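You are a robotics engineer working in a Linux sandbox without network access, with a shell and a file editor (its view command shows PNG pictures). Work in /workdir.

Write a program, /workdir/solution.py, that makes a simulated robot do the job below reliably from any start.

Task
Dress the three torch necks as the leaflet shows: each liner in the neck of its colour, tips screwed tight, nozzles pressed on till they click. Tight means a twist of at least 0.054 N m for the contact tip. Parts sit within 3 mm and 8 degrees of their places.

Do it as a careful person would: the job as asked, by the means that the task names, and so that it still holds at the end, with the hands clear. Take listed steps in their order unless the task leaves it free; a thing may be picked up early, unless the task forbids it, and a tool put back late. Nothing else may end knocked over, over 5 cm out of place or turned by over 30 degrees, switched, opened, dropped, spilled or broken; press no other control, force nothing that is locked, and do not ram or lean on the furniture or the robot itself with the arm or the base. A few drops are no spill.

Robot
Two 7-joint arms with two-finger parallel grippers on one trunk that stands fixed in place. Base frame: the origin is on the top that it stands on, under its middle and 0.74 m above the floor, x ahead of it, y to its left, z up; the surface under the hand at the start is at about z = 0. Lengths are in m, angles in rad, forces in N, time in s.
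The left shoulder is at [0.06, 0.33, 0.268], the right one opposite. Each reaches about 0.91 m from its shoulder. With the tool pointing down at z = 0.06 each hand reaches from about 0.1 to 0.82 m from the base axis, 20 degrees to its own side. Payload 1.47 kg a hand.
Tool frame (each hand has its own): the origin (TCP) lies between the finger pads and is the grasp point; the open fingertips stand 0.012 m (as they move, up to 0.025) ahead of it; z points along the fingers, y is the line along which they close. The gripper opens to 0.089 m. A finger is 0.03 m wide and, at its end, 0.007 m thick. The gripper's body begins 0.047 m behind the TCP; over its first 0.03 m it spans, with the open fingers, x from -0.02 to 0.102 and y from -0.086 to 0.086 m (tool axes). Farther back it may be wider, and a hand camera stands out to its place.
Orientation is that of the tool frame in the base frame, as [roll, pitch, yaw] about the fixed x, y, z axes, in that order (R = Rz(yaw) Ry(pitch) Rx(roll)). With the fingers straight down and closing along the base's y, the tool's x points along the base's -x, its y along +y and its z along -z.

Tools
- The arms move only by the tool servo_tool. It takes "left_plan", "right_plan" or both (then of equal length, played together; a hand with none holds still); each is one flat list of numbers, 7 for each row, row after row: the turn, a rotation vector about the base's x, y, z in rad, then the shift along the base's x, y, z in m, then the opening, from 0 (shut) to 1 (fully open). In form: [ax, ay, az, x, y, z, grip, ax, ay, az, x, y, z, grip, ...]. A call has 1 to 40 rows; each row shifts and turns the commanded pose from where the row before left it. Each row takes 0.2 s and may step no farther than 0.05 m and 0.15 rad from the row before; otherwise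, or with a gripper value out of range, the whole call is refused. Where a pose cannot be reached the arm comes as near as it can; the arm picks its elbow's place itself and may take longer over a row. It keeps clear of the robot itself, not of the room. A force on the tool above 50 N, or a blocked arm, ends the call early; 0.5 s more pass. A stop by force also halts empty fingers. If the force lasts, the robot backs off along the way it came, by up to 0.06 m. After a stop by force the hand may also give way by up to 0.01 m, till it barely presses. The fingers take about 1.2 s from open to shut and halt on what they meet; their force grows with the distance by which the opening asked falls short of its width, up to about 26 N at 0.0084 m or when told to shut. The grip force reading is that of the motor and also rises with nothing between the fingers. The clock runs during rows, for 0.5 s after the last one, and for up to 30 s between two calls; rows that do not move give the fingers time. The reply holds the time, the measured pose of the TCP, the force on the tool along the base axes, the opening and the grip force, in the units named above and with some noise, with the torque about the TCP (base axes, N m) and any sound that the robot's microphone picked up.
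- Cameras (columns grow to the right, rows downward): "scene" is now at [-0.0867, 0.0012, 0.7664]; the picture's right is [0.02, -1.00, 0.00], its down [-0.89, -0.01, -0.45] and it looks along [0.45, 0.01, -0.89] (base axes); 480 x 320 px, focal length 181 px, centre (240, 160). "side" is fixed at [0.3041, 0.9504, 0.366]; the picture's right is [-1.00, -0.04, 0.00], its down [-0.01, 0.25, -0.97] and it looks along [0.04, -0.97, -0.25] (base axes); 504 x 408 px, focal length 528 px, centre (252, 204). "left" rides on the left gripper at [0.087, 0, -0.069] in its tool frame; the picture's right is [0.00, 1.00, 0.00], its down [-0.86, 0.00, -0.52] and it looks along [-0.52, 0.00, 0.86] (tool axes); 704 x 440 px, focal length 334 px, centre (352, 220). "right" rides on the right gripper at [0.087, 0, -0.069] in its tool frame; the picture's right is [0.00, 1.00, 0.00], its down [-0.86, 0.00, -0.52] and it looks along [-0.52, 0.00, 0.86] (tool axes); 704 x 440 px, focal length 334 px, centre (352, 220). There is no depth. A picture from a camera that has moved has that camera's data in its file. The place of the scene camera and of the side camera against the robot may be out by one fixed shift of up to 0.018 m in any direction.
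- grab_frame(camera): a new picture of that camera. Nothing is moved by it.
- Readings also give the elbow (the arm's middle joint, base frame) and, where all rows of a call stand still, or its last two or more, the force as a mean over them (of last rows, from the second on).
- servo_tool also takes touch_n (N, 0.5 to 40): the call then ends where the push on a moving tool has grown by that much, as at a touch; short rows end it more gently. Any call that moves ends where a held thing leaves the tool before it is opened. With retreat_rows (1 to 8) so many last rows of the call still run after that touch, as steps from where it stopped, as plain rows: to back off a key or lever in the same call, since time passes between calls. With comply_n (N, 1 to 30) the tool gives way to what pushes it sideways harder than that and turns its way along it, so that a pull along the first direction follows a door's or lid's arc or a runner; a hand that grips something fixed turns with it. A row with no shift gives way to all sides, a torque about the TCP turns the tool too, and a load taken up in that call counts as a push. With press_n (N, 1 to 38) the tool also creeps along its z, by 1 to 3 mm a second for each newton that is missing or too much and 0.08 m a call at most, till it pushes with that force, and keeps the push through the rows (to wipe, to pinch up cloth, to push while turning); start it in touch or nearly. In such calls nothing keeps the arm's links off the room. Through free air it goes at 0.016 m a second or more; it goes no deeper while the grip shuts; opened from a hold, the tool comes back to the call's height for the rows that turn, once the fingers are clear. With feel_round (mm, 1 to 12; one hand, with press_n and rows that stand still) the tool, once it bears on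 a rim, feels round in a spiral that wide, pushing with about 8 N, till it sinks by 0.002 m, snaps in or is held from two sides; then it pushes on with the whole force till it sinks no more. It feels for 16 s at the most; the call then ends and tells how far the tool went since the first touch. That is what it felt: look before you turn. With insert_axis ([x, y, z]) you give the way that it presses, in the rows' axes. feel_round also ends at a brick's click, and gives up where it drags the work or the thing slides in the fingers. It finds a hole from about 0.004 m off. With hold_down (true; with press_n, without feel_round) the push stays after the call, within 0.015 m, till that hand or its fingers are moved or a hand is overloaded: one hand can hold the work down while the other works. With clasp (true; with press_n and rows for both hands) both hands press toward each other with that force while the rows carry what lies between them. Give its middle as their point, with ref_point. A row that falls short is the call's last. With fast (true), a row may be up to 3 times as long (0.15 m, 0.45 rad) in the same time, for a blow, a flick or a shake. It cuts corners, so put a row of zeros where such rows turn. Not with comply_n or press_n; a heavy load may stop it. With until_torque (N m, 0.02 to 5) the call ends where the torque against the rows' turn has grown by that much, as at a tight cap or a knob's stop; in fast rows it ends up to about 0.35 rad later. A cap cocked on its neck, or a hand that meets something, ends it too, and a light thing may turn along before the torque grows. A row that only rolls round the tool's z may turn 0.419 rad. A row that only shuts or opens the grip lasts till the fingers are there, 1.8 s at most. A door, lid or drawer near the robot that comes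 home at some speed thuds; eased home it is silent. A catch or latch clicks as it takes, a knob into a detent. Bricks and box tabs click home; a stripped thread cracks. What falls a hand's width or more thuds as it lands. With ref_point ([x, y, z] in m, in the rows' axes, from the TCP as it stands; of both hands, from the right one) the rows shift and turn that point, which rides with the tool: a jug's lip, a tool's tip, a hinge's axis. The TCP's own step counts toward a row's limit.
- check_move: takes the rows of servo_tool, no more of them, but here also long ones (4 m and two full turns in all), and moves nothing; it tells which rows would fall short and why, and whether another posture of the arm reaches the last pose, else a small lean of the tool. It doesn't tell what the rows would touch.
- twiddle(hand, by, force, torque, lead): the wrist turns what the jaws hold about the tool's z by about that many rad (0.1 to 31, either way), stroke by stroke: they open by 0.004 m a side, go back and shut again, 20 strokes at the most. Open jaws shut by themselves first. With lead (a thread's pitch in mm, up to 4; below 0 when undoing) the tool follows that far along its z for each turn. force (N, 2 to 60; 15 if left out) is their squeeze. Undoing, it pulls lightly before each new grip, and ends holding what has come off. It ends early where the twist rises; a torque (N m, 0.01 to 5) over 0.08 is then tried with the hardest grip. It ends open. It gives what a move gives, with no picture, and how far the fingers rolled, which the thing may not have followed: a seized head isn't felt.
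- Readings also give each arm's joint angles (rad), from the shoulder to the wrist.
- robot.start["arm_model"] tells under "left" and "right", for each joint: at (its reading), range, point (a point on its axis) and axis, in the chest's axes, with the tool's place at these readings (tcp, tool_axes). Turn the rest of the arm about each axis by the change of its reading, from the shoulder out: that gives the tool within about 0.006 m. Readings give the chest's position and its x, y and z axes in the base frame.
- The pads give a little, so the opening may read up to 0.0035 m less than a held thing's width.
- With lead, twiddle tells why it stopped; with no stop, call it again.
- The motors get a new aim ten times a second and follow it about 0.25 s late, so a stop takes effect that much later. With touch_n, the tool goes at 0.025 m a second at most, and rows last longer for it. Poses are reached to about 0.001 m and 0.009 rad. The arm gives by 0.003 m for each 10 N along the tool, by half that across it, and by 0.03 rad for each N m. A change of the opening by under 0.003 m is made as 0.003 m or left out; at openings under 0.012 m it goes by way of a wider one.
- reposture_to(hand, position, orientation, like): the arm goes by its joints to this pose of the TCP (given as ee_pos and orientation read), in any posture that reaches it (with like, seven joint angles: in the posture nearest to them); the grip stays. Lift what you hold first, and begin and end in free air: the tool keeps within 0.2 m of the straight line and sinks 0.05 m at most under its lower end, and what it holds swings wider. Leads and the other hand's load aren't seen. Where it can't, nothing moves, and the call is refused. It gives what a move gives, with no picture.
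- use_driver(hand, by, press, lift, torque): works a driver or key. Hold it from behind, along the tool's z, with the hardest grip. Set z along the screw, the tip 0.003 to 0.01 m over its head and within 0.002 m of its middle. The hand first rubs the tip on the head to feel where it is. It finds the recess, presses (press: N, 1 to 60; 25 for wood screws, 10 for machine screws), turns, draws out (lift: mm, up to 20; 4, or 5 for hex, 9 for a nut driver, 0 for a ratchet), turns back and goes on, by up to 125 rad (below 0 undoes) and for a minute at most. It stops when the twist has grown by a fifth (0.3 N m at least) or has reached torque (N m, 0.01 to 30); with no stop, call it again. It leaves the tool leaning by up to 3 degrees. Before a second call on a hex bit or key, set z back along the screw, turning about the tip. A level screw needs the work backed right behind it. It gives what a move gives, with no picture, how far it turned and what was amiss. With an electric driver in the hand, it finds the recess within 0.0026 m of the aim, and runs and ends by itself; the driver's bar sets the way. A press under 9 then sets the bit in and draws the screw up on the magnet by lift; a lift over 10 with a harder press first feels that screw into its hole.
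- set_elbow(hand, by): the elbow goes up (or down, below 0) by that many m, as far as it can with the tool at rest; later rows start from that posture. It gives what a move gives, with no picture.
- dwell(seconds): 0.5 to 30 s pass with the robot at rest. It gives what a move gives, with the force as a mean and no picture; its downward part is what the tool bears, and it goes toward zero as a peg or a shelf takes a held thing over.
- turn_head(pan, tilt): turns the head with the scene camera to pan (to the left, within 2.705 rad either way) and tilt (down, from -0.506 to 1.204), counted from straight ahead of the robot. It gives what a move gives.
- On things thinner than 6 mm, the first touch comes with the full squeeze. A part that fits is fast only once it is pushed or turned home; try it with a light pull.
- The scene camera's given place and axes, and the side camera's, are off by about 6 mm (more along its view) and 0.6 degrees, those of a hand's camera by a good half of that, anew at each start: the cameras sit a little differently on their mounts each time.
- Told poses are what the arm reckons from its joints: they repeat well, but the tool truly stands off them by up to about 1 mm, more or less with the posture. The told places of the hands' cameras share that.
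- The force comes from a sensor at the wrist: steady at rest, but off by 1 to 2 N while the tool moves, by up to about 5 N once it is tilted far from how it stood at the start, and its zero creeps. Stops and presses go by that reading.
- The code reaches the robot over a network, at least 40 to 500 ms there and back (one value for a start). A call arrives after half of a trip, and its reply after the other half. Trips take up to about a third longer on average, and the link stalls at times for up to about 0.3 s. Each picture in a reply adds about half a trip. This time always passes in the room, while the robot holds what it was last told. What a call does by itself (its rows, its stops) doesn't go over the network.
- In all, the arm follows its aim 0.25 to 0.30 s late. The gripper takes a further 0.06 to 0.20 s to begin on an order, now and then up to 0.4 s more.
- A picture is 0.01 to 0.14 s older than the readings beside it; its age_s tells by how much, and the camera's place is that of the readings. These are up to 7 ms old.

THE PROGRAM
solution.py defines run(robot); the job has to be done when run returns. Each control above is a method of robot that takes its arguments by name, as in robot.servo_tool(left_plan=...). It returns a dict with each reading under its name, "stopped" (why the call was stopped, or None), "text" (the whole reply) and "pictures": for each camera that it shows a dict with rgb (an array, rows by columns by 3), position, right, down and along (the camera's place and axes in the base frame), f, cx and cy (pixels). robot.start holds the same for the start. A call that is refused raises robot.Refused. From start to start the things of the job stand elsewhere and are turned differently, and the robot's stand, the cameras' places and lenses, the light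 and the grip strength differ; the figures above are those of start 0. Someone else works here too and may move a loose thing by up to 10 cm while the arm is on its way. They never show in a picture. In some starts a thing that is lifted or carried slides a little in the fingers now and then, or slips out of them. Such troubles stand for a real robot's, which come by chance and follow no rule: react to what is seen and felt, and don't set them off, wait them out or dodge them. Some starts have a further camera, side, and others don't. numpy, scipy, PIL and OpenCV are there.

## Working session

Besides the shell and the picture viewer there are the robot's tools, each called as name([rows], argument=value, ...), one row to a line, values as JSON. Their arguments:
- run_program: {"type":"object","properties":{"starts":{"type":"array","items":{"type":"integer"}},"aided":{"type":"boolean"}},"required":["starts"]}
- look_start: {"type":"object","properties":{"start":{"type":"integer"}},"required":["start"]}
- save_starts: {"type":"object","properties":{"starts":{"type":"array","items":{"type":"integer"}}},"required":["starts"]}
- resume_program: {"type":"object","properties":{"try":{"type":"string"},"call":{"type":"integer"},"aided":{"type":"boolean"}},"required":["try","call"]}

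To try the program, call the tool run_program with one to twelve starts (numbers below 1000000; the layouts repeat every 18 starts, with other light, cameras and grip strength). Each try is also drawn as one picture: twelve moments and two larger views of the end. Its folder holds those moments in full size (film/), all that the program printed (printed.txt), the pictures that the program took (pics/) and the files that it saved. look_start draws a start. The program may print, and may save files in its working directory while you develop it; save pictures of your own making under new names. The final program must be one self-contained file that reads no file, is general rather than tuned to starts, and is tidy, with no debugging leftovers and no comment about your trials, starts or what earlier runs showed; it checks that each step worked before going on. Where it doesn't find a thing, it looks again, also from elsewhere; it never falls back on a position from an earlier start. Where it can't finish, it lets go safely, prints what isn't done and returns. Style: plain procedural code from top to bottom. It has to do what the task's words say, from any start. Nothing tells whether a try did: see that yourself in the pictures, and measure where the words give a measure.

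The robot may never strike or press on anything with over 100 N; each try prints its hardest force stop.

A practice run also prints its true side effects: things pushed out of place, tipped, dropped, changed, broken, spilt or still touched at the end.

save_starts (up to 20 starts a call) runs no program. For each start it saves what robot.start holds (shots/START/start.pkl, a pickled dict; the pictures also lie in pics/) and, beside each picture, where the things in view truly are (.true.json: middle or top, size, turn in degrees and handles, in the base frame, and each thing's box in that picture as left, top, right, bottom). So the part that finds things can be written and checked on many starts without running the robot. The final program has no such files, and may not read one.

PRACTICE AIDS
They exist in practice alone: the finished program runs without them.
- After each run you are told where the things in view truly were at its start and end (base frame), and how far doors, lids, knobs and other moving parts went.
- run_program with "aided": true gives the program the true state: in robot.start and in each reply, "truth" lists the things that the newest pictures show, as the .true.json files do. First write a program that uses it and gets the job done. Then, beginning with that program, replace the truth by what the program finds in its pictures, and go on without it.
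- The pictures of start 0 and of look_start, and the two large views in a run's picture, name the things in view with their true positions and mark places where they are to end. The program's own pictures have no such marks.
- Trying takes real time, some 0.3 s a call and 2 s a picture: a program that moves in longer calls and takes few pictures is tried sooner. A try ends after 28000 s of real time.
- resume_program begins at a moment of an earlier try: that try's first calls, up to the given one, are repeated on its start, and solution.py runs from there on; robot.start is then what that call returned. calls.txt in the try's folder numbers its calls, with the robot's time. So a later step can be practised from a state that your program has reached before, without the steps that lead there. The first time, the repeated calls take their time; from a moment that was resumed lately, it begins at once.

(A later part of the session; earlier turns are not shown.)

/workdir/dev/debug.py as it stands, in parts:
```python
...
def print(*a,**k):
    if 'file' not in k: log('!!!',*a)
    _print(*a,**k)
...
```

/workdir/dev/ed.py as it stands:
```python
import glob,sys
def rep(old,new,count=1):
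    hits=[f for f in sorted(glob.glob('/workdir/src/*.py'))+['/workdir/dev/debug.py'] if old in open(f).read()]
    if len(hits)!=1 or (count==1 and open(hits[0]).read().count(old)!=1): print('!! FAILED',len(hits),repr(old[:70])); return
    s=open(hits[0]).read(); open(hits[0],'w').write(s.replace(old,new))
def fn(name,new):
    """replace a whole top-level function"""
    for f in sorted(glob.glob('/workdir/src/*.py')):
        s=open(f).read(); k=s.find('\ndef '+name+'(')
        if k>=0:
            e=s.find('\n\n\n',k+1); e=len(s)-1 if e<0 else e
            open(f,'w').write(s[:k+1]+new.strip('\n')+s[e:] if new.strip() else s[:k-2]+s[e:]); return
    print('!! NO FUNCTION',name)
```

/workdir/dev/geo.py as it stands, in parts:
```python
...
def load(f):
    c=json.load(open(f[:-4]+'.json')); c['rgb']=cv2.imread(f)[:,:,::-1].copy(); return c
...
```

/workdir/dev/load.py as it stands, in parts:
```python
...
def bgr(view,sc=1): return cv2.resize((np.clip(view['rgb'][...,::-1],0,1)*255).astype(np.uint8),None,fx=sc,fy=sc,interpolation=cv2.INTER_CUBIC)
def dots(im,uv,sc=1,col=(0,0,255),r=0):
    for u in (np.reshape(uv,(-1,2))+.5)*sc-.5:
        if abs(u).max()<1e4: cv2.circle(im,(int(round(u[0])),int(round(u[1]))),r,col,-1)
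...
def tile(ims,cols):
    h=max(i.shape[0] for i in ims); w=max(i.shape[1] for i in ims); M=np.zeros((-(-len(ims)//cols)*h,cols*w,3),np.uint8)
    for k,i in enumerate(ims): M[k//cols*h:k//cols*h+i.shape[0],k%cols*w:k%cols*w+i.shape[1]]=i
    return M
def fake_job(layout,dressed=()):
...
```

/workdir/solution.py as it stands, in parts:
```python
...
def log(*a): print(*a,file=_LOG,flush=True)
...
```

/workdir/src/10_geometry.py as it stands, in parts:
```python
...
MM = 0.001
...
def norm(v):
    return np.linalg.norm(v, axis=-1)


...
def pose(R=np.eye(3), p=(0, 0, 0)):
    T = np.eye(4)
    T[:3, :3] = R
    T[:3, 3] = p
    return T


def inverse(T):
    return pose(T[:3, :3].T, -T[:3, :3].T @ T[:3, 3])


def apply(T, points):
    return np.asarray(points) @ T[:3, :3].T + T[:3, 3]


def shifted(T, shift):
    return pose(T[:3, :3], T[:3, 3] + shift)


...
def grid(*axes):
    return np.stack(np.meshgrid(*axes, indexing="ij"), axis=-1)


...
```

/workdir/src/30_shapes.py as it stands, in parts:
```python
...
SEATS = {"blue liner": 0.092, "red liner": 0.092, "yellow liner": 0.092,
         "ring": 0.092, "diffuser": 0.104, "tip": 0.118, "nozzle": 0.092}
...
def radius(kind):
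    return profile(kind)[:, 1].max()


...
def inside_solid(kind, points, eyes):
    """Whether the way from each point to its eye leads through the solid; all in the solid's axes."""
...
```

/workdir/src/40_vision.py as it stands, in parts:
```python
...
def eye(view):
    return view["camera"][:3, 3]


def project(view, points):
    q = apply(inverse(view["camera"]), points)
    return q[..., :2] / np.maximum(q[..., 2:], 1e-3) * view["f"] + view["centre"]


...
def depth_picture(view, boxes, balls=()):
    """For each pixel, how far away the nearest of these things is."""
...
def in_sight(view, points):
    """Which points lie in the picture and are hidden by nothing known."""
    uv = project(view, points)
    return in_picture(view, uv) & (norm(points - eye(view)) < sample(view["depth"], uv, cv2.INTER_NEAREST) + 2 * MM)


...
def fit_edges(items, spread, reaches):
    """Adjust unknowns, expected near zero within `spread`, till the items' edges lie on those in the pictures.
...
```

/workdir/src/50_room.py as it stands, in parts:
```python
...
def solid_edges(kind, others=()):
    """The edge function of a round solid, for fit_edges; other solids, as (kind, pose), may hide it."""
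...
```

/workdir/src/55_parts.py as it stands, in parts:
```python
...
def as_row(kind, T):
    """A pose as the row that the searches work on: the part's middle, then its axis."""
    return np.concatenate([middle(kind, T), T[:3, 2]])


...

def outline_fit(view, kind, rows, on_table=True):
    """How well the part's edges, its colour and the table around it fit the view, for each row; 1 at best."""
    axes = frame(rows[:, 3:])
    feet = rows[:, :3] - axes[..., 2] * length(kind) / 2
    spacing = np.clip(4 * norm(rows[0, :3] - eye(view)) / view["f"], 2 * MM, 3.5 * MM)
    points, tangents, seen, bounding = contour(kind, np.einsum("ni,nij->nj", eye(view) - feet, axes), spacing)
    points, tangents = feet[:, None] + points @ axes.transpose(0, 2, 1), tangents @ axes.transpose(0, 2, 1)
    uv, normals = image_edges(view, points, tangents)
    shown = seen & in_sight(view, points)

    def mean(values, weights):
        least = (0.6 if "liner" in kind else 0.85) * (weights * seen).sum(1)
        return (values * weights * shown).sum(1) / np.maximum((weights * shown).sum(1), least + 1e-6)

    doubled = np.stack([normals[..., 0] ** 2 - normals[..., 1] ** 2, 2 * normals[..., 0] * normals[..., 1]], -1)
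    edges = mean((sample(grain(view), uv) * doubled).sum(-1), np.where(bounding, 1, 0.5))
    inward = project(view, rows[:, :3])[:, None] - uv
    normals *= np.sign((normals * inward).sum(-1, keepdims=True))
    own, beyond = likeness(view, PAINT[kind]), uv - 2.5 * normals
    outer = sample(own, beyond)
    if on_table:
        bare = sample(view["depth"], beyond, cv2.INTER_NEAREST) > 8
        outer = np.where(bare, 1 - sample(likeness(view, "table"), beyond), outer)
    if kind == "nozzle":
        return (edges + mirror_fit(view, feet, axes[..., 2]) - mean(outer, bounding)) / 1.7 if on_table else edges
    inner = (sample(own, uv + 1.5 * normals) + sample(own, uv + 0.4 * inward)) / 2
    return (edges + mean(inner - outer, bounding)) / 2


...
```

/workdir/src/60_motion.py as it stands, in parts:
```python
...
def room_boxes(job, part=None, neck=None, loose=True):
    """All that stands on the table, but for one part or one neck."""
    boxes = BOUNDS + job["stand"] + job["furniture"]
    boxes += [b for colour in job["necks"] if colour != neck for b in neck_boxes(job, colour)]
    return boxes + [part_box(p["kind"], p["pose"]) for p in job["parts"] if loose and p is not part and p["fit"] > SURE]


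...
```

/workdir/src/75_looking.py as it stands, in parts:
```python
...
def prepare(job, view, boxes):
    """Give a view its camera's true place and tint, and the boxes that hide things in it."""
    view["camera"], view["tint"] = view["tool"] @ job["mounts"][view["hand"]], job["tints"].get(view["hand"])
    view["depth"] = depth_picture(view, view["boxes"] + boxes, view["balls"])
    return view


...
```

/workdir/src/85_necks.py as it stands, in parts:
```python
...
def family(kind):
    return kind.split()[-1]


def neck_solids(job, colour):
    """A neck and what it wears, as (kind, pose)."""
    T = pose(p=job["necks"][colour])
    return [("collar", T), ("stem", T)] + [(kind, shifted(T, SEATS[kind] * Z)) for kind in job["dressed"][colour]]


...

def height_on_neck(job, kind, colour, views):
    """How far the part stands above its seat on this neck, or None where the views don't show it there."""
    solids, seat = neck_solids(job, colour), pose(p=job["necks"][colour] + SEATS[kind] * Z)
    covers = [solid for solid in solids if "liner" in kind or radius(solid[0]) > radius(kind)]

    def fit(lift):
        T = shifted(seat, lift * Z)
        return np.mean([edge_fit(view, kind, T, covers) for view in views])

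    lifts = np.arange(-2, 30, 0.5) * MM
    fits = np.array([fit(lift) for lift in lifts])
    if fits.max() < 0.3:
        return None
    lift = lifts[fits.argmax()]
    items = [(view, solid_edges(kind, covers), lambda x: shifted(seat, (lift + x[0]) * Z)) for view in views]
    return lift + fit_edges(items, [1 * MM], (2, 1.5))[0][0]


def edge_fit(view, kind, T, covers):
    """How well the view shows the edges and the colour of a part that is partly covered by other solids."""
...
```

run_program(starts=[3,20], aided=true)

```text
start 3: the program ran to its end; ended at 2246 s after 1343 calls; force stops 0; side effects: none; picture: runs/009_start3/film.png
truly, at the start (base frame, m): blue wire liner middle [0.405, 0.2, 0.029], turned -90.0 degrees; insulator ring middle [0.341, 0.164, 0.006], turned -113.0 degrees; gas diffuser middle [0.152, 0.36, 0.007], turned 75.0 degrees; red wire liner middle [0.405, 0.15, 0.029], turned -90.0 degrees; insulator ring middle [0.222, -0.077, 0.006], turned 162.0 degrees; gas diffuser middle [0.195, 0.007, 0.007], turned -133.0 degrees; yellow wire liner middle [0.405, 0.25, 0.029], turned -90.0 degrees; insulator ring middle [0.348, 0.299, 0.006], turned 113.0 degrees; gas diffuser middle [0.172, 0.305, 0.007], turned 117.0 degrees; contact tip middle [0.439, 0.028, 0.006], turned 2.0 degrees; plated nozzle middle [0.106, -0.158, 0.013], turned 6.0 degrees; contact tip middle [0.214, -0.293, 0.006], turned -45.0 degrees; plated nozzle middle [0.457, -0.128, 0.013], turned 109.0 degrees; contact tip middle [0.242, -0.16, 0.006], turned -170.0 degrees; plated nozzle middle [0.426, -0.245, 0.013], turned -23.0 degrees; leaflet middle [0.622, -0.075, 0.133], turned -81.0 degrees
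truly, at the end (base frame, m): blue wire liner middle [0.34, 0.035, 0.117], turned 169.0 degrees; insulator ring middle [0.34, 0.036, 0.11], turned -135.0 degrees; gas diffuser middle [0.152, 0.36, 0.007], turned 75.0 degrees; red wire liner middle [0.34, -0.05, 0.117], turned 112.0 degrees; insulator ring middle [0.34, 0.035, 0.098], turned 180.0 degrees; gas diffuser middle [0.195, 0.007, 0.007], turned -133.0 degrees; yellow wire liner middle [0.339, -0.135, 0.117], turned -136.0 degrees; insulator ring middle [0.339, -0.05, 0.098], turned 61.0 degrees; gas diffuser middle [0.34, 0.036, 0.123], turned -70.0 degrees; contact tip middle [0.35, -0.318, 0.006], turned -136.0 degrees; plated nozzle middle [0.106, -0.158, 0.013], turned 6.0 degrees; contact tip middle [0.34, 0.035, 0.14], turned -71.0 degrees; plated nozzle middle [0.457, -0.128, 0.013], turned 109.0 degrees; contact tip middle [0.27, -0.15, 0.006], turned -167.0 degrees; plated nozzle middle [0.426, -0.245, 0.013], turned -23.0 degrees
the blue liner left the fingers; trying again
the red liner left the fingers; trying again
the yellow liner can't be got at; trying again
the yellow liner isn't as it was seen before; trying again
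the ring isn't on the blue neck; trying again
the ring isn't on the red neck; trying again
no ring is to be found
no ring is to be found
the tip left the fingers; trying again
the left arm refused a way: it found no way there; nothing moved; trying again
the tip isn't on the blue neck; trying again
the tip doesn't go onto the blue neck; trying again
the tip can't be lined up; trying again
the tip can't be lined up; trying again
the tip can't be lined up; trying again
the tip can't be lined up; trying again
the tip can't be lined up; trying again
the tip doesn't go onto the blue neck; trying again
the tip can't be lined up; trying again
the tip can't be lined up; trying again
the tip can't be lined up; trying again
the tip for the blue neck gave too much trouble
Not done: tip on the blue neck, nozzle on the blue neck, ring on the red neck, diffuser on the red neck, tip on the red neck, nozzle on the red neck, ring on the yellow neck, diffuser on the yellow neck, tip on the yellow neck, nozzle on the yellow neck

start 20: the program ran to its end; ended at 1666 s after 1411 calls; force stops 0; side effects: none; picture: runs/009_start20/film.png
truly, at the start (base frame, m): blue wire liner middle [0.305, 0.25, 0.029], turned -90.0 degrees; insulator ring middle [0.093, 0.011, 0.006], turned -86.0 degrees; gas diffuser middle [0.054, 0.214, 0.007], turned 115.0 degrees; red wire liner middle [0.305, 0.2, 0.029], turned -90.0 degrees; insulator ring middle [0.115, 0.198, 0.006], turned -164.0 degrees; gas diffuser middle [0.261, 0.204, 0.007], turned 71.0 degrees; yellow wire liner middle [0.305, 0.3, 0.029], turned -90.0 degrees; insulator ring middle [0.257, 0.381, 0.006], turned -71.0 degrees; gas diffuser middle [0.219, 0.194, 0.007], turned 133.0 degrees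; contact tip middle [0.407, -0.164, 0.006], turned -5.0 degrees; plated nozzle middle [0.002, -0.183, 0.013], turned -40.0 degrees; contact tip middle [0.159, -0.106, 0.006], turned -57.0 degrees; plated nozzle middle [0.339, 0.094, 0.013], turned 133.0 degrees; contact tip middle [0.446, -0.255, 0.006], turned -50.0 degrees; plated nozzle middle [0.237, -0.223, 0.013], turned -33.0 degrees; leaflet middle [0.518, 0.105, 0.133], turned -99.0 degrees
truly, at the end (base frame, m): blue wire liner middle [0.24, 0.085, 0.117], turned -36.0 degrees; insulator ring middle [0.239, 0.085, 0.098], turned 131.0 degrees; gas diffuser middle [0.054, 0.214, 0.007], turned 115.0 degrees; red wire liner middle [0.24, 0.0, 0.117], turned -40.0 degrees; insulator ring middle [0.24, 0.0, 0.11], turned 126.0 degrees; gas diffuser middle [0.261, 0.204, 0.007], turned 71.0 degrees; yellow wire liner middle [0.24, -0.085, 0.117], turned -110.0 degrees; insulator ring middle [0.24, 0.0, 0.098], turned 100.0 degrees; gas diffuser middle [0.239, 0.001, 0.123], turned -84.0 degrees; contact tip middle [0.36, -0.343, 0.006], turned -174.0 degrees; plated nozzle middle [0.002, -0.183, 0.013], turned -40.0 degrees; contact tip middle [0.159, -0.106, 0.006], turned -57.0 degrees; plated nozzle middle [0.339, 0.094, 0.013], turned 133.0 degrees; contact tip middle [0.229, 0.001, 0.147], turned 148.0 degrees; plated nozzle middle [0.237, -0.223, 0.013], turned -33.0 degrees
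the ring isn't on the blue neck; trying again
the right arm refused a way: it found no way there; nothing moved; trying again
the right arm refused a way: it found no way there; nothing moved; trying again
the right arm refused a way: it found no way there; nothing moved; trying again
the right arm refused a way: it found no way there; nothing moved; trying again
the right arm refused a way: it found no way there; nothing moved; trying again
the right arm refused a way: it found no way there; nothing moved; trying again
the right arm refused a way: it found no way there; nothing moved; trying again
the right arm refused a way: it found no way there; nothing moved; trying again
the right arm refused a way: it found no way there; nothing moved; trying again
the right arm refused a way: it found no way there; nothing moved; trying again
the right arm refused a way: it found no way there; nothing moved; trying again
the right arm refused a way: it found no way there; nothing moved; trying again
the right arm refused a way: it found no way there; nothing moved; trying again
the ring for the blue neck gave too much trouble
the ring isn't on the red neck; trying again
the ring left the fingers; trying again
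no ring is to be found
the tip doesn't go onto the red neck; trying again
the tip can't be lined up; trying again
the tip isn't on the red neck; trying again
the tip can't be lined up; trying again
the tip can't be lined up; trying again
the tip can't be lined up; trying again
the tip can't be lined up; trying again
the tip can't be lined up; trying again
the tip doesn't go onto the red neck; trying again
the tip can't be lined up; trying again
the tip doesn't go onto the red neck; trying again
the tip doesn't go onto the red neck; trying again
the tip doesn't go onto the red neck; trying again
the tip has turned in the fingers; trying again
the tip for the red neck gave too much trouble
Not done: ring on the blue neck, diffuser on the blue neck, tip on the blue neck, nozzle on the blue neck, tip on the red neck, nozzle on the red neck, ring on the yellow neck, diffuser on the yellow neck, tip on the yellow neck, nozzle on the yellow neck
```

```bash
cd /workdir; cat >> dev/load.py <<'EOF'
def rundir(r): return glob.glob(f'/workdir/runs/{r}*')[0]
def dumps(r,tags=None):
    d=rundir(r); out=[]
    with open(d+'/dump.pkl','rb') as f:
        while True:
            try: e=pickle.load(f)
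            except EOFError: break
            if tags is None or e[0] in tags: out.append(e)
    return out
def revive(r,job,v,neck=None,keep=True):
    f=f"{rundir(r)}/pics/{v['n']+1:03d}_{v['hand']}.png"
    v=dict(v); v['rgb']=cv2.GaussianBlur(cv2.imread(f)[...,::-1].astype(np.float32)/255,(0,0),0.6); C=v['camera']
    v['depth']=depth_picture(v,v['boxes']+room_boxes(job,neck=neck,loose=False),v['balls']) if not keep else None
    if keep:
        prepare(job,v,room_boxes(job,neck=neck,loose=False)); v['camera']=C
    return v
def crop(v,pt,half=45,sc=3,marks=()):
    im=bgr(v,sc)
    for P,col in marks: dots(im,project(v,P),sc,col)
    u=((project(v,pt)+.5)*sc).astype(int); H=half*sc
    im=cv2.copyMakeBorder(im,H,H,H,H,0); u=np.clip(u,0,[im.shape[1]-2*H,im.shape[0]-2*H])
    return im[u[1]:u[1]+2*H,u[0]:u[0]+2*H][::-1,::-1].copy()
def label(im,t): cv2.putText(im,str(t),(2,12),0,.42,(0,255,255),1); return im
def truth_of(tr,kind,p):
    T=[t for t in tr if (t['name'].replace(' wire','') if 'liner' in t['name'] else t['name'].split()[-1])==kind]
    return min(T,key=lambda t:norm(np.array(t['centre'])-p)) if T else None
EOF
ls runs/009_start3/pics | sed -n 9,14p; grep -m3 " pic " runs/009_start3/log.txt; grep -h "lift\|^=====" runs/009_start3/log.txt runs/009_start20/log.txt | cut -c1-150
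cat > /tmp/h.py <<'EOF'
exec(open('/workdir/dev/load.py').read())
ims=[]
for r in ('009_start3','009_start20'):
    for tag,n,(job,kind,colour,views),tr in dumps(r,['height']):
        if kind!='ring' or len(ims)>=10: continue
        for v in views:
            v=revive(r,job,v,colour); T=pose(p=job['necks'][colour]+SEATS[kind]*Z)
            solids=neck_solids(job,colour); covers=[s for s in solids if radius(s[0])>radius(kind)]
            P=apply(T,solid_edges(kind,covers)(v,T)[0])
            ims.append(label(crop(v,job['necks'][colour]+.112*Z,46,3,[(P,(0,255,0))]),f"{n} {edge_fit(v,kind,T,covers):.2f}"))
cv2.imwrite('/workdir/v/a.png',tile(ims,5))
EOF
python3 /tmp/h.py
```

```text
006_left.json
006_left.png
010_left.json
010_left.png
014_left.json
014_left.png
  5 pic left
  8 pic left
  11 pic left
===== blue liner blue after call 28 cpu 12
   lift 1.7 | truth d=[-0.3 -0.9  0. ] tilt 0 yaw 169.0 z [0.092, 0.142]
   lift 1.6 | truth d=[-0.3 -0.9  0. ] tilt 0 yaw 169.0 z [0.092, 0.142]
   lift 1.0 | truth d=[-0.3 -0.9  0. ] tilt 0 yaw 169.0 z [0.092, 0.142]
===== red liner red after call 86 cpu 22
   lift -0.5 | truth d=[-0.2 -0.7  0. ] tilt 0 yaw 112.0 z [0.092, 0.142]
===== yellow liner yellow after call 127 cpu 35
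   lift 0.8 | truth d=[-1.3  0.1  0. ] tilt 0 yaw -136.0 z [0.092, 0.142]
===== ring blue after call 154 cpu 56
   lift None | truth d=[-0.3 -0.9  0. ] tilt 0 yaw -180.0 z [0.092, 0.104]
   lift 0.7 | truth d=[-0.3 -0.9  0. ] tilt 0 yaw -180.0 z [0.092, 0.104]
===== ring red after call 218 cpu 76
   lift None | truth d=[-1.2 -0.7  0. ] tilt 0 yaw 61.0 z [0.092, 0.104]
===== ring yellow after call 413 cpu 171
===== diffuser blue after call 557 cpu 241
   lift -1.9 | truth d=[-1.3 -0.9 12. ] tilt 0 yaw -70.0 z [0.116, 0.13]
===== tip blue after call 603 cpu 257
   lift None | truth d=[-0.3 -0.9  3.5] tilt 0 yaw -71.0 z [0.121, 0.158]
===== blue liner blue after call 28 cpu 12
   lift -0.5 | truth d=[-0.9  0.5  0. ] tilt 0 yaw -36.0 z [0.092, 0.142]
===== red liner red after call 52 cpu 18
   lift 1.3 | truth d=[-1.3  1.7  0. ] tilt 0 yaw -81.0 z [0.092, 0.142]
===== yellow liner yellow after call 78 cpu 24
   lift 0.3 | truth d=[-1.2  1.   0. ] tilt 0 yaw -110.0 z [0.092, 0.142]
===== ring blue after call 111 cpu 32
   lift None | truth d=[-1.9  0.5  0. ] tilt 0 yaw 131.0 z [0.092, 0.104]
===== ring red after call 185 cpu 87
   lift None | truth d=[-1.3  0.7  0. ] tilt 0 yaw 99.0 z [0.092, 0.104]
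   lift 1.0 | truth d=[-1.3  0.7  0. ] tilt 0 yaw 99.0 z [0.092, 0.104]
===== ring yellow after call 299 cpu 114
===== diffuser red after call 465 cpu 188
   lift -1.5 | truth d=[-2.3 -0.3 12. ] tilt 0 yaw -84.0 z [0.116, 0.13]
===== tip red after call 508 cpu 204
   lift None | truth d=[-2.3  2.7  9.5] tilt 15 yaw 108.0 z [0.126, 0.165][ WARN:0@0.254] global loadsave.cpp:275 findDecoder imread_('/workdir/runs/009_start3/pics/182_left.png'): can't open/read file: check file path/integrity
Traceback (most recent call last):
  File "/tmp/h.py", line 7, in <module>
    v=revive(r,job,v,colour); T=pose(p=job['necks'][colour]+SEATS[kind]*Z)
  File "<string>", line 60, in revive
TypeError: 'NoneType' object is not subscriptable
```

```bash
cd /workdir && sed -n 1,9p runs/009_start3/calls.txt; grep -c . runs/009_start3/calls.txt; grep -c check runs/009_start3/calls.txt;  grep -c grab runs/009_start3/calls.txt; ls runs/009_start3/pics/*.png | tail -1; grep grab runs/009_start3/calls.txt | tail -1; ls -la --time-style=full-iso runs/009_start*/solution.py runs/009_start*/film.png runs/009_start*/pics/006_left.png | cut -c30-; tail -1 runs/009_start*/log.txt
python3 - <<'EOF'
s=open('/workdir/dev/load.py').read()
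s=s.replace("""    f=f"{rundir(r)}/pics/{v['n']+1:03d}_{v['hand']}.png"
""","""    f=picfile(r,v['n'])
""")
s+='''
_PF={}
def picfile(r,n):
    if r not in _PF:
        d=rundir(r); ns=[int(l.split()[0]) for l in open(d+'/log.txt') if l.split()[1:2]==['pic']]
        fs=sorted([f for f in glob.glob(d+'/pics/*.png') if not os.path.basename(f).startswith('000')],key=lambda f:int(os.path.basename(f).split('_')[0]))
        _PF[r]=dict(zip(ns,fs[len(fs)-len(ns):]))
    return _PF[r][n]
'''
open('/workdir/dev/load.py','w').write(s)
EOF
python3 /tmp/h.py
```

```text
1 2.4 s reposture_to
2 4.9 s reposture_to
3 7.6 s reposture_to
4 10.3 s reposture_to
5 10.7 s grab_frame
6 14.1 s reposture_to
7 15.9 s servo_tool
8 16.3 s grab_frame
9 18.9 s reposture_to
1341
106
331
runs/009_start3/pics/999_left.png
1340 2242.1 s grab_frame
358 1970-01-01 00:00:00.000000000 +0000 runs/009_start20/film.png
188 1970-01-01 00:00:00.000000000 +0000 runs/009_start20/pics/006_left.png
918 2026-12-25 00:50:09.385654201 +0000 runs/009_start20/solution.py
815 1970-01-01 00:00:00.000000000 +0000 runs/009_start3/film.png
299 1970-01-01 00:00:00.000000000 +0000 runs/009_start3/pics/006_left.png
918 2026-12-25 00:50:06.173370273 +0000 runs/009_start3/solution.pytail: option used in invalid context -- 1
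```

View /workdir/v/a.png

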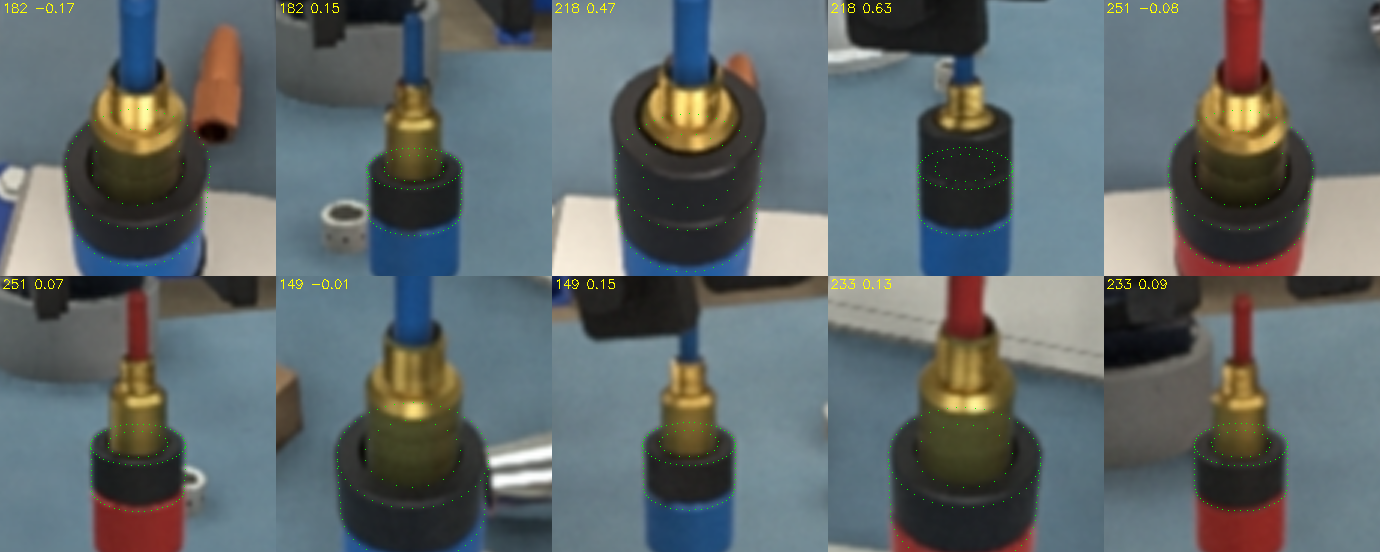

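```bash
cd /workdir && tail -qn1 runs/009_start*/log.txt; grep -m1 -B16 -A8 "REFUSED" runs/009_start20/log.txt | cut -c1-190; echo; grep -m1 -B8 -A5 "REFUSED" runs/009_start3/log.txt | cut -c1-190; echo; grep -B3 -A22 "can't be got at" runs/009_start3/log.txt | cut -c1-190 | grep -v "repos\|servo"
```

```text
cpu 258
cpu 317
  151 repos l 242.8 [340.7 219.6 311.8] F [-0.1, 0.3, 0.0] Tz 0.0 w 0.0348  e [-0.1  0.5  0.2] [-4. -0.  4.]  
  152 repos l 244.4 [355.2 386.6 325. ] F [0.2, 0.1, -0.1] Tz 0.0 w 0.0348  e [-0.1  0.4  0.1] [-0.  2.  2.]  
  153 repos l 246.1 [278.8 535.1 340.1] F [0.4, 0.1, -0.1] Tz 0.01 w 0.0348  e [-0.6  0.5  0.1] [-1. -1.  0.]  
  154 servo r 247.7 [346.1  56.4 219.2] F [-0.2, 0.3, -0.2] Tz 0.04 w 0.0372  e [-0.   0.  -0.2] [-2. -3. -0.]  
  155 repos r 249.5 [346.1  56.7 370.7] F [-0.3, 0.4, -0.2] Tz 0.05 w 0.0372  e [0.4 0.  0.7] [-1. -5. -2.]  
  156 repos r 251.0 [255.2 166.7 207. ] F [-0.4, 0.4, -0.3] Tz 0.02 w 0.0372  e [ 0.5 -0.1 -0.2] [-2.  3.  1.]  
  157 repos r 252.5 [121.5 188.2  82.8] F [0.1, 0.5, 0.0] Tz 0.01 w 0.0372  e [ 0.  -0.7 -0.3] [-1.  1. -1.]  
  158 pic right
   part diffuser [219.  194.1   7. ] yaw 0 rise 1.00 seen 0.89 fit 1.00 | truth d=[ 0.  -0.1 -0. ] tilt 0 yaw 133.0 z [0.0, 0.014]
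   part ring [115. 197.   6.] yaw 0 rise 1.00 seen 0.88 fit 0.99 | truth d=[ 0.  1. -0.] tilt 0 yaw -164.0 z [0.0, 0.012]
   plan ring [115. 197.] ('fit', 'right', 1.6, 'tilt 12')
  159 servo r 257.9 [122.3 190.9  73. ] F [-0.2, 0.1, 0.0] Tz 0.01 w 0.0372  e [ 0.2  0.1 -0.3] [-1.  0. -1.]  
  160 servo r 260.4 [114.4 197.   29.5] F [0.2, 0.0, 0.2] Tz 0.02 w 0.0372 {'touch_n': 5} e [-0.6  0.   0.2] [-1.  0. -1.]  
  161 servo r 261.8 [114.7 196.9  29.5] F [-0.3, 0.1, 0.3] Tz 0.0 w 0.0228  e [-0.3 -0.1  0.2] [-1.  0. -1.]  
  162 servo r 263.2 [123.6 189.2  83.3] F [-0.1, 0.0, -0.3] Tz 0.0 w 0.0228  e [-0.  -0.2  0.2] [-1.  0. -1.]  
bring_to_neck right blue
  163 reposture_to REFUSED it found no way there; nothing moved
!!! the right arm refused a way: it found no way there; nothing moved; trying again
make_safe
bring_to_neck right blue
  164 reposture_to REFUSED it found no way there; nothing moved
!!! the right arm refused a way: it found no way there; nothing moved; trying again
make_safe
bring_to_neck right blue
  165 reposture_to REFUSED it found no way there; nothing moved

  318 repos r 663.2 [ 279.7 -534.5  340.3] F [0.0, 0.1, -0.7] Tz 0.02 w 0.0883  e [ 0.2 -0.2  0.3] [ 6.  4. -0.]  
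  319 repos l 666.5 [465.8 446.9 292.7] F [0.0, -0.4, 0.6] Tz 0.0 w 0.0883  e [-0.5  1.   0.6] [ 2. -1.  0.]  
  320 repos l 668.7 [579.9 232.1 194.7] F [0.1, -0.7, 0.4] Tz 0.0 w 0.0883  e [-0.4  0.6 -0.5] [ 4. -1.  0.]  
  321 pic left
  322 repos l 673.0 [343.1   5.4 211.7] F [-0.1, -0.6, 0.9] Tz -0.01 w 0.0883  e [1.4 0.4 0.8] [2. 0. 4.]  
  323 repos l 675.0 [ 73.3   1.3 194.7] F [0.8, -0.9, 0.8] Tz -0.01 w 0.0883  e [ 0.4  0.8 -0.5] [ 2.  0. -0.]  
  324 pic left
  325 repos l 679.4 [ 73.5   1.8 239.7] F [-0.1, -0.8, 0.3] Tz -0.02 w 0.0883  e [ 0.5  0.4 -0.3] [ 0.  1. -0.]  
  326 reposture_to REFUSED it found no way there; nothing moved
make_safe
  327 repos l 683.0 [300.6 132.  217. ] F [0.1, -0.9, 0.7] Tz 0.0 w 0.0883  e [ 0.4  0.2 -0.5] [-2.  3. -4.]  
  328 repos l 684.9 [351.2 372.6 195. ] F [0.3, -0.9, 0.7] Tz -0.01 w 0.0883  e [-0.1  0.1 -0.2] [-2.  1. -3.]  
  329 pic left
  330 repos l 689.0 [278.9 534.8 339.8] F [-0.1, -0.8, 0.3] Tz 0.0 w 0.0883  e [-0.4  0.1 -0.2] [-3. -2. -1.]  

pick yellow liner
   plan yellow liner [405. 250.] None
   plan yellow liner [401. 257.] None
!!! the yellow liner can't be got at; trying again
make_safe
pick yellow liner
   plan yellow liner [401. 257.] ('fit', 'left', 0.3, 'tilt 0')
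  132 pic left
   part yellow liner [402.6 249.6  29. ] yaw 0 rise 1.00 seen 0.87 fit 0.76 | truth d=[ 2.4  0.4 -0. ] tilt 0 yaw -90.0 z [0.004, 0.054]
   part diffuser [387.2 598.2  10. ] yaw -169 rise 0.00 seen 0.35 fit 0.23 | truth d=[-235.2 -238.2   -3. ] tilt 0 yaw 75.0 z [0.0, 0.014]
   part nozzle [322.  575.   12.8] yaw 178 rise 0.00 seen 0.29 fit 0.19 | truth d=[ 135.  -703.     0.2] tilt 90 yaw 109.0 z [0.0, 0.026]
   part ring [388.  168.7  11.5] yaw 0 rise 0.00 seen 0.26 fit 0.17 | truth d=[-47.   -4.7  -5.5] tilt 0 yaw -113.0 z [0.0, 0.012]
!!! the yellow liner isn't as it was seen before; trying again
make_safe
pick yellow liner
   plan yellow liner [403. 250.] ('fit', 'left', 0.2, 'tilt 0')
  134 pic left
   part yellow liner [402.4 249.6  29. ] yaw 0 rise 1.00 seen 0.86 fit 0.89 | truth d=[ 2.6  0.4 -0. ] tilt 0 yaw -90.0 z [0.004, 0.054]
   part diffuser [388.  596.1  10. ] yaw -164 rise 0.00 seen 0.32 fit 0.39 | truth d=[-236.  -236.1   -3. ] tilt 0 yaw 75.0 z [0.0, 0.014]
   part nozzle [322.1 573.1  12.8] yaw 179 rise 0.00 seen 0.33 fit 0.37 | truth d=[ 134.9 -701.1    0.2] tilt 90 yaw 109.0 z [0.0, 0.026]
   part ring [387.5 169.   11.5] yaw -0 rise 0.00 seen 0.26 fit 0.31 | truth d=[-46.5  -5.   -5.5] tilt 0 yaw -113.0 z [0.0, 0.012]
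```

```bash
cd /workdir && cat > /tmp/e.py <<'EOF'
import re,glob,numpy as np,collections
D=collections.defaultdict(list)
for f in glob.glob('/workdir/runs/009_*/log.txt'):
    prev={}
    for l in open(f):
        m=re.match(r'\s+\d+ (\w+) (\w) \S+ \[([^\]]*)\].* e \[([^\]]*)\] \[([^\]]*)\](.*)',l)
        if not m: continue
        p=np.array(m[3].split(),float); d=np.linalg.norm(p-prev.get(m[2],p)); prev[m[2]]=p
        if 'stopped' in m[6] or 'press_n' in l or 'reach' in m[6]: continue
        D[m[1],'big' if d>10 else 'small'].append(np.array((m[4]+' '+m[5]).split(),float))
for k,v in D.items(): v=np.array(v); print(k,len(v),'med|e|',np.median(abs(v),0).round(2),'95%',np.percentile(abs(v),95,axis=0).round(1))
EOF
python3 /tmp/e.py; awk '/===== ring blue/,/lift/' runs/009_start3/log.txt | head -60 | cut -c1-250 | grep -v repos
```

```text
('repos', 'small') 5 med|e| [0.2 0.2 0.3 0.  2.  2. ] 95% [0.4 0.9 0.6 3.6 3.6 4.6]
('repos', 'big') 663 med|e| [0.3 0.3 0.2 2.  2.  2. ] 95% [1.  1.2 0.7 5.  5.  4. ]
('servo', 'small') 531 med|e| [0.4 0.3 0.3 3.  3.  2. ] 95% [ 3.   2.1  2.2 11.  33.   6. ]
('servo', 'big') 185 med|e| [0.3 0.3 0.3 2.  2.  1. ] 95% [1.1 0.8 1.9 5.  4.  4. ]
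('dwell', 'small') 268 med|e| [0.5 0.4 0.1 3.  3.  2. ] 95% [ 3.3  2.   1.  11.6 32.6  7. ]
===== ring blue after call 154 cpu 56
pick ring
   plan ring [346. 299.] ('fit', 'left', 0.8, 'tilt 0')
   plan ring [341. 165.] ('fit', 'left', 0.7, 'tilt 0')
   plan ring [223. -77.] ('fit', 'left', 0.5, 'tilt 0')
  156 servo l 324.6 [ 340.  -135.4  202.4] F [0.2, -0.8, 0.1] Tz -0.01 w 0.0369  e [ 0.5  0.5 -0.5] [-2. -2.  1.]  
  159 pic left
   part ring [220.8 -75.3   6. ] yaw 0 rise 1.00 seen 0.87 fit 1.00 | truth d=[ 1.2 -1.7 -0. ] tilt 0 yaw 162.0 z [0.0, 0.012]
   part diffuser [193.8   8.    7. ] yaw 0 rise 1.00 seen 0.92 fit 1.00 | truth d=[ 1.2 -1.  -0. ] tilt 0 yaw -133.0 z [0.0, 0.014]
   part diffuser [ 122.  -161.9    7. ] yaw 0 rise 1.00 seen 0.29 fit 0.19 | truth d=[ 73.  168.9  -0. ] tilt 0 yaw -133.0 z [0.0, 0.014]
   plan ring [221. -75.] ('fit', 'left', 0.4, 'tilt 0')
  160 servo l 331.7 [221.3 -75.3  73.2] F [0.4, -0.7, 0.0] Tz -0.01 w 0.0369  e [ 0.5 -0.   0.2] [-2.  0. -1.]  
  161 servo l 334.9 [220.9 -75.3  27.8] F [0.0, -0.4, 0.5] Tz 0.0 w 0.0369 {'touch_n': 5} e [ 0.1 -0.  -0.2] [-2.  0. -1.]  
  162 servo l 336.6 [220.9 -75.1  27.8] F [0.0, -0.6, 0.6] Tz 0.0 w 0.0228  e [ 0.1  0.2 -0.2] [-2.  0. -1.]  
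  163 servo l 338.3 [220.7 -74.7  83. ] F [-0.1, -0.6, 0.2] Tz 0.0 w 0.0228  e [-0.1  0.6 -0. ] [-2.  0. -1.]  
bring_to_neck left blue
set_on left blue
  168 pic left
  169 pic right
   gauge fit 0.45 in tool [-3.2 -0.3 26.9] [ 0.065  0.011 -0.998] moved [-3.2 -0.3 -0.9] foot [343.   35.2 163. ] [-0.063 -0.004  0.998] bias {'l': array([1.2, 0.2, 1. ]), 'r': array([-0.3,  0.7,  0.6])} | truth d=[-1.6 -0.2 -1. ] tilt 0 yaw -178.0 z
  170 servo l 353.1 [338.8  35.7 174.3] F [-0.2, -0.7, -0.1] Tz -0.01 w 0.0228 {'touch_n': 5} e [-0.1  0.1  0.2] [ 2.  1. -2.]  
  171 pic left
  172 pic right
   gauge fit 0.45 in tool [-2.1 -0.5 27.2] [ 0.005  0.016 -1.   ] moved [ 1.1 -0.2  0.3] foot [339.1  35.6 147. ] [0.06  0.013 0.998] bias {'l': array([1.2, 0.3, 0.8]), 'r': array([-0.2,  0.6,  0.6])} | truth d=[-0.4 -0.7 -1. ] tilt 4 yaw -177.0 z [0
  173 servo l 356.2 [338.4  35.5 174.3] F [0.0, -0.6, 0.2] Tz 0.01 w 0.0228 {'touch_n': 5} e [-0.  -0.1  0. ] [-3. -0. -2.]  
  174 pic left
  175 pic right
   gauge fit 0.44 in tool [-2.  -0.4 27.5] [-0.    0.02 -1.  ] moved [0.1 0.  0.2] foot [340.2  35.7 146.8] [0.004 0.008 1.   ] bias {'l': array([1.2, 0.3, 0.7]), 'r': array([-0.2,  0.6,  0.6])} | truth d=[-0.3 -0.8 -0.8] tilt 1 yaw -177.0 z [0.146, 
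  176 servo l 359.4 [338.5  35.4 175.2] F [0.1, -0.6, 0.1] Tz 0.0 w 0.0228 {'touch_n': 5} e [ 0.1 -0.   0.7] [ 1.  3. -2.]  
  177 dwell l 360.8 [338.6  35.5 175.2] F [0.0, -0.6, 0.0] Tz 0.0 w 0.0228  e [0.2 0.1 0.7] [ 1.  3. -2.]  
  178 servo l 367.7 [338.   35.  129.5] F [0.2, -0.7, 0.3] Tz 0.0 w 0.0228 {'touch_n': 3} e [-0.4 -0.4 -1.2] [ 1.  3. -2.]  
   lowered to 102.0 | truth d=[-0.9 -0.5  6. ] tilt 1 yaw -177.0 z [0.102, 0.114]
  179 servo l 369.2 [338.   35.  129.7] F [-0.1, -0.4, 0.3] Tz 0.0 w 0.0348  e [-0.4 -0.4 -1. ] [ 1.  3. -2.]  
finish left ring blue
  180 servo l 370.8 [337.8  35.1 164.1] F [0.3, -0.4, 0.3] Tz -0.01 w 0.0348  e [-0.6 -0.3 -0.9] [-1.  2. -2.]  
  181 pic left
  182 pic right
   lift None | truth d=[-0.3 -0.9  0. ] tilt 0 yaw -180.0 z [0.092, 0.104]
```

```bash
cd /workdir && python3 - <<'EOF'
exec(open('/workdir/dev/ed.py').read())
rep('''def outline_fit(view, kind, rows, on_table=True):
    """How well the part's edges, its colour and the table around it fit the view, for each row; 1 at best."""''',
'''def outline_fit(view, kind, rows, on_table=True, covers=()):
    """How well the part's edges, its colour and the table around it fit the view, for each row; 1 at best.

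    `covers` are solids, as (kind, pose), that may hide some of it.
    """''')
rep('''    shown = seen & in_sight(view, points)
''','''    for name, T in covers:
        seen = seen & ~inside_solid(name, apply(inverse(T), points), apply(inverse(T), eye(view))[None])
    shown = seen & in_sight(view, points)
''')
fn('edge_fit','')
fn('height_on_neck','''
def height_on_neck(job, kind, colour, views):
    """How far the part stands above its seat on this neck, or None where the views don't show it there."""
    covers, seat = neck_solids(job, colour), pose(p=job["necks"][colour] + SEATS[kind] * Z)
    shifts = grid([0, -0.7, 0.7], [0, -0.7, 0.7], np.arange(-1, 30, 0.5)).reshape(-1, 3) * MM
    rows = as_row(kind, seat) + np.pad(shifts, ((0, 0), (0, 3)))
    fits = np.mean([outline_fit(view, kind, rows, False, covers) for view in views], axis=0)
    first = shifts[fits.argmax()]
    items = [(view, solid_edges(kind, covers), lambda x: shifted(seat, first + x)) for view in views]
    lift = first[2] + fit_edges(items, [0.5 * MM, 0.5 * MM, 1.5 * MM], (2.5, 2, 1.5))[0][2]
    return lift if fits.max() > 0.35 else None
''')
EOF
cat > /tmp/h.py <<'EOF'
exec(open('/workdir/dev/load.py').read())
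ims=[]
def fits(job,kind,colour,views):
    covers, seat = neck_solids(job, colour), pose(p=job["necks"][colour] + SEATS[kind] * Z)
    shifts = grid([0, -0.7, 0.7], [0, -0.7, 0.7], np.arange(-1, 30, 0.5)).reshape(-1, 3) * MM
    rows = as_row(kind, seat) + np.pad(shifts, ((0, 0), (0, 3)))
    F=np.array([outline_fit(view, kind, rows, False, covers) for view in views]); k=F.mean(0).argmax()
    return F[:,k].round(2), (shifts[k]*1e3).round(1)
for r in sys.argv[1:]:
    for tag,n,(job,kind,colour,views),tr in dumps(r,['height']):
        V=[revive(r,job,v,colour) for v in views]; t=truth_of(tr,kind,job['necks'][colour]+.12*Z)
        l=height_on_neck(job,kind,colour,V)
        nxt={'liner':'ring','ring':'diffuser','diffuser':'tip','tip':'nozzle'}.get(family(kind))
        j2=dict(job,dressed={colour:job['dressed'][colour]+[kind]})
        print(r,n,kind,*fits(job,kind,colour,V),l and round(l*1e3,1),'true',t and round((t['foot_top_z'][0]-SEATS[kind])*1e3),'| absent',nxt and fits(j2,nxt,colour,V)[0])
        if 'liner' in kind:
          for v in V:
            T=pose(p=job['necks'][colour]+SEATS[kind]*Z); S=neck_solids(job,colour)+[(kind,T)]
            P=np.vstack([apply(U,solid_edges(k,[s for s in S if s[0]!=k])(v,U)[0]) for k,U in S])
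            ims.append(label(crop(v,job['necks'][colour]+.122*Z,46,3,[(P,(0,255,0))]),f"{n}"))
cv2.imwrite('/workdir/v/a.png',tile(ims[:10],5))
EOF
python3 /tmp/h.py 009_start3 009_start20; python3 -c "
exec(open('/workdir/dev/load.py').read())
print(fake_job(0)['arms']['left']['range'])"
```

```text
009_start3 66 blue liner [0.82 0.73] [-0.7  0.   1. ] 0.7 true 0 | absent [0.24 0.05]
009_start3 76 blue liner [0.85 0.74] [-0.7  0.   1. ] 0.7 true 0 | absent [0.23 0.05]
009_start3 86 blue liner [0.83 0.76] [-0.7  0.   0.5] 0.4 true 0 | absent [0.23 0.06]
009_start3 127 red liner [0.85 0.74] [0. 0. 0.] -0.8 true 0 | absent [0.18 0.02]
009_start3 154 yellow liner [0.83 0.73] [-0.7  0.   0. ] -0.1 true 0 | absent [ 0.21 -0.  ]
009_start3 182 ring [0.71 0.7 ] [0.7 0.7 0.5] 0.4 true 0 | absent [0.11 0.08]
009_start3 218 ring [0.65 0.73] [0. 0. 2.] 1.5 true 12 | absent [0.44 0.64]
009_start3 251 ring [0.7  0.63] [0.7 0.  0. ] 0.2 true 0 | absent [0.17 0.06]
009_start3 603 diffuser [0.64 0.43] [ 0.   0.  11.5] 11.8 true 12 | absent [0.09 0.09]
009_start3 720 tip [0.49 0.64] [0.7 0.  2. ] 2.8 true 3 | absent [0.13 0.26]
009_start20 52 blue liner [0.58 0.81] [0.  0.  0.5] -0.4 true 0 | absent [0.07 0.21]
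009_start20 78 red liner [0.72 0.83] [-0.7  0.7  1. ] 1.1 true 0 | absent [0.   0.17]
009_start20 111 yellow liner [0.74 0.83] [0. 0. 0.] 0.4 true 0 | absent [0.03 0.2 ]
009_start20 149 ring [0.7  0.65] [0.  0.7 0. ] -0.3 true 0 | absent [0.16 0.19]
009_start20 233 ring [0.65 0.66] [ 0.7 -0.7  0. ] -0.1 true 0 | absent [0.06 0.03]
009_start20 299 ring [0.62 0.63] [ 0.7 -0.7  2. ] 1.3 true 12 | absent [0.11 0.36]
009_start20 508 diffuser [0.54 0.71] [ 0.  -0.7 12. ] 12.3 true 12 | absent [0.03 0.21]
009_start20 680 tip [0.3  0.54] [-0.7 -0.7 10.5] 11.1 true 8 | absent [0.41 0.15]
[[-3.05433  3.05433]
 [-2.02458  2.05949]
 [-3.05433  3.05433]
 [-0.05236  3.15905]
 [-3.05433  3.05433]
 [-1.65806  3.10669]
 [-3.05433  3.05433]]
```

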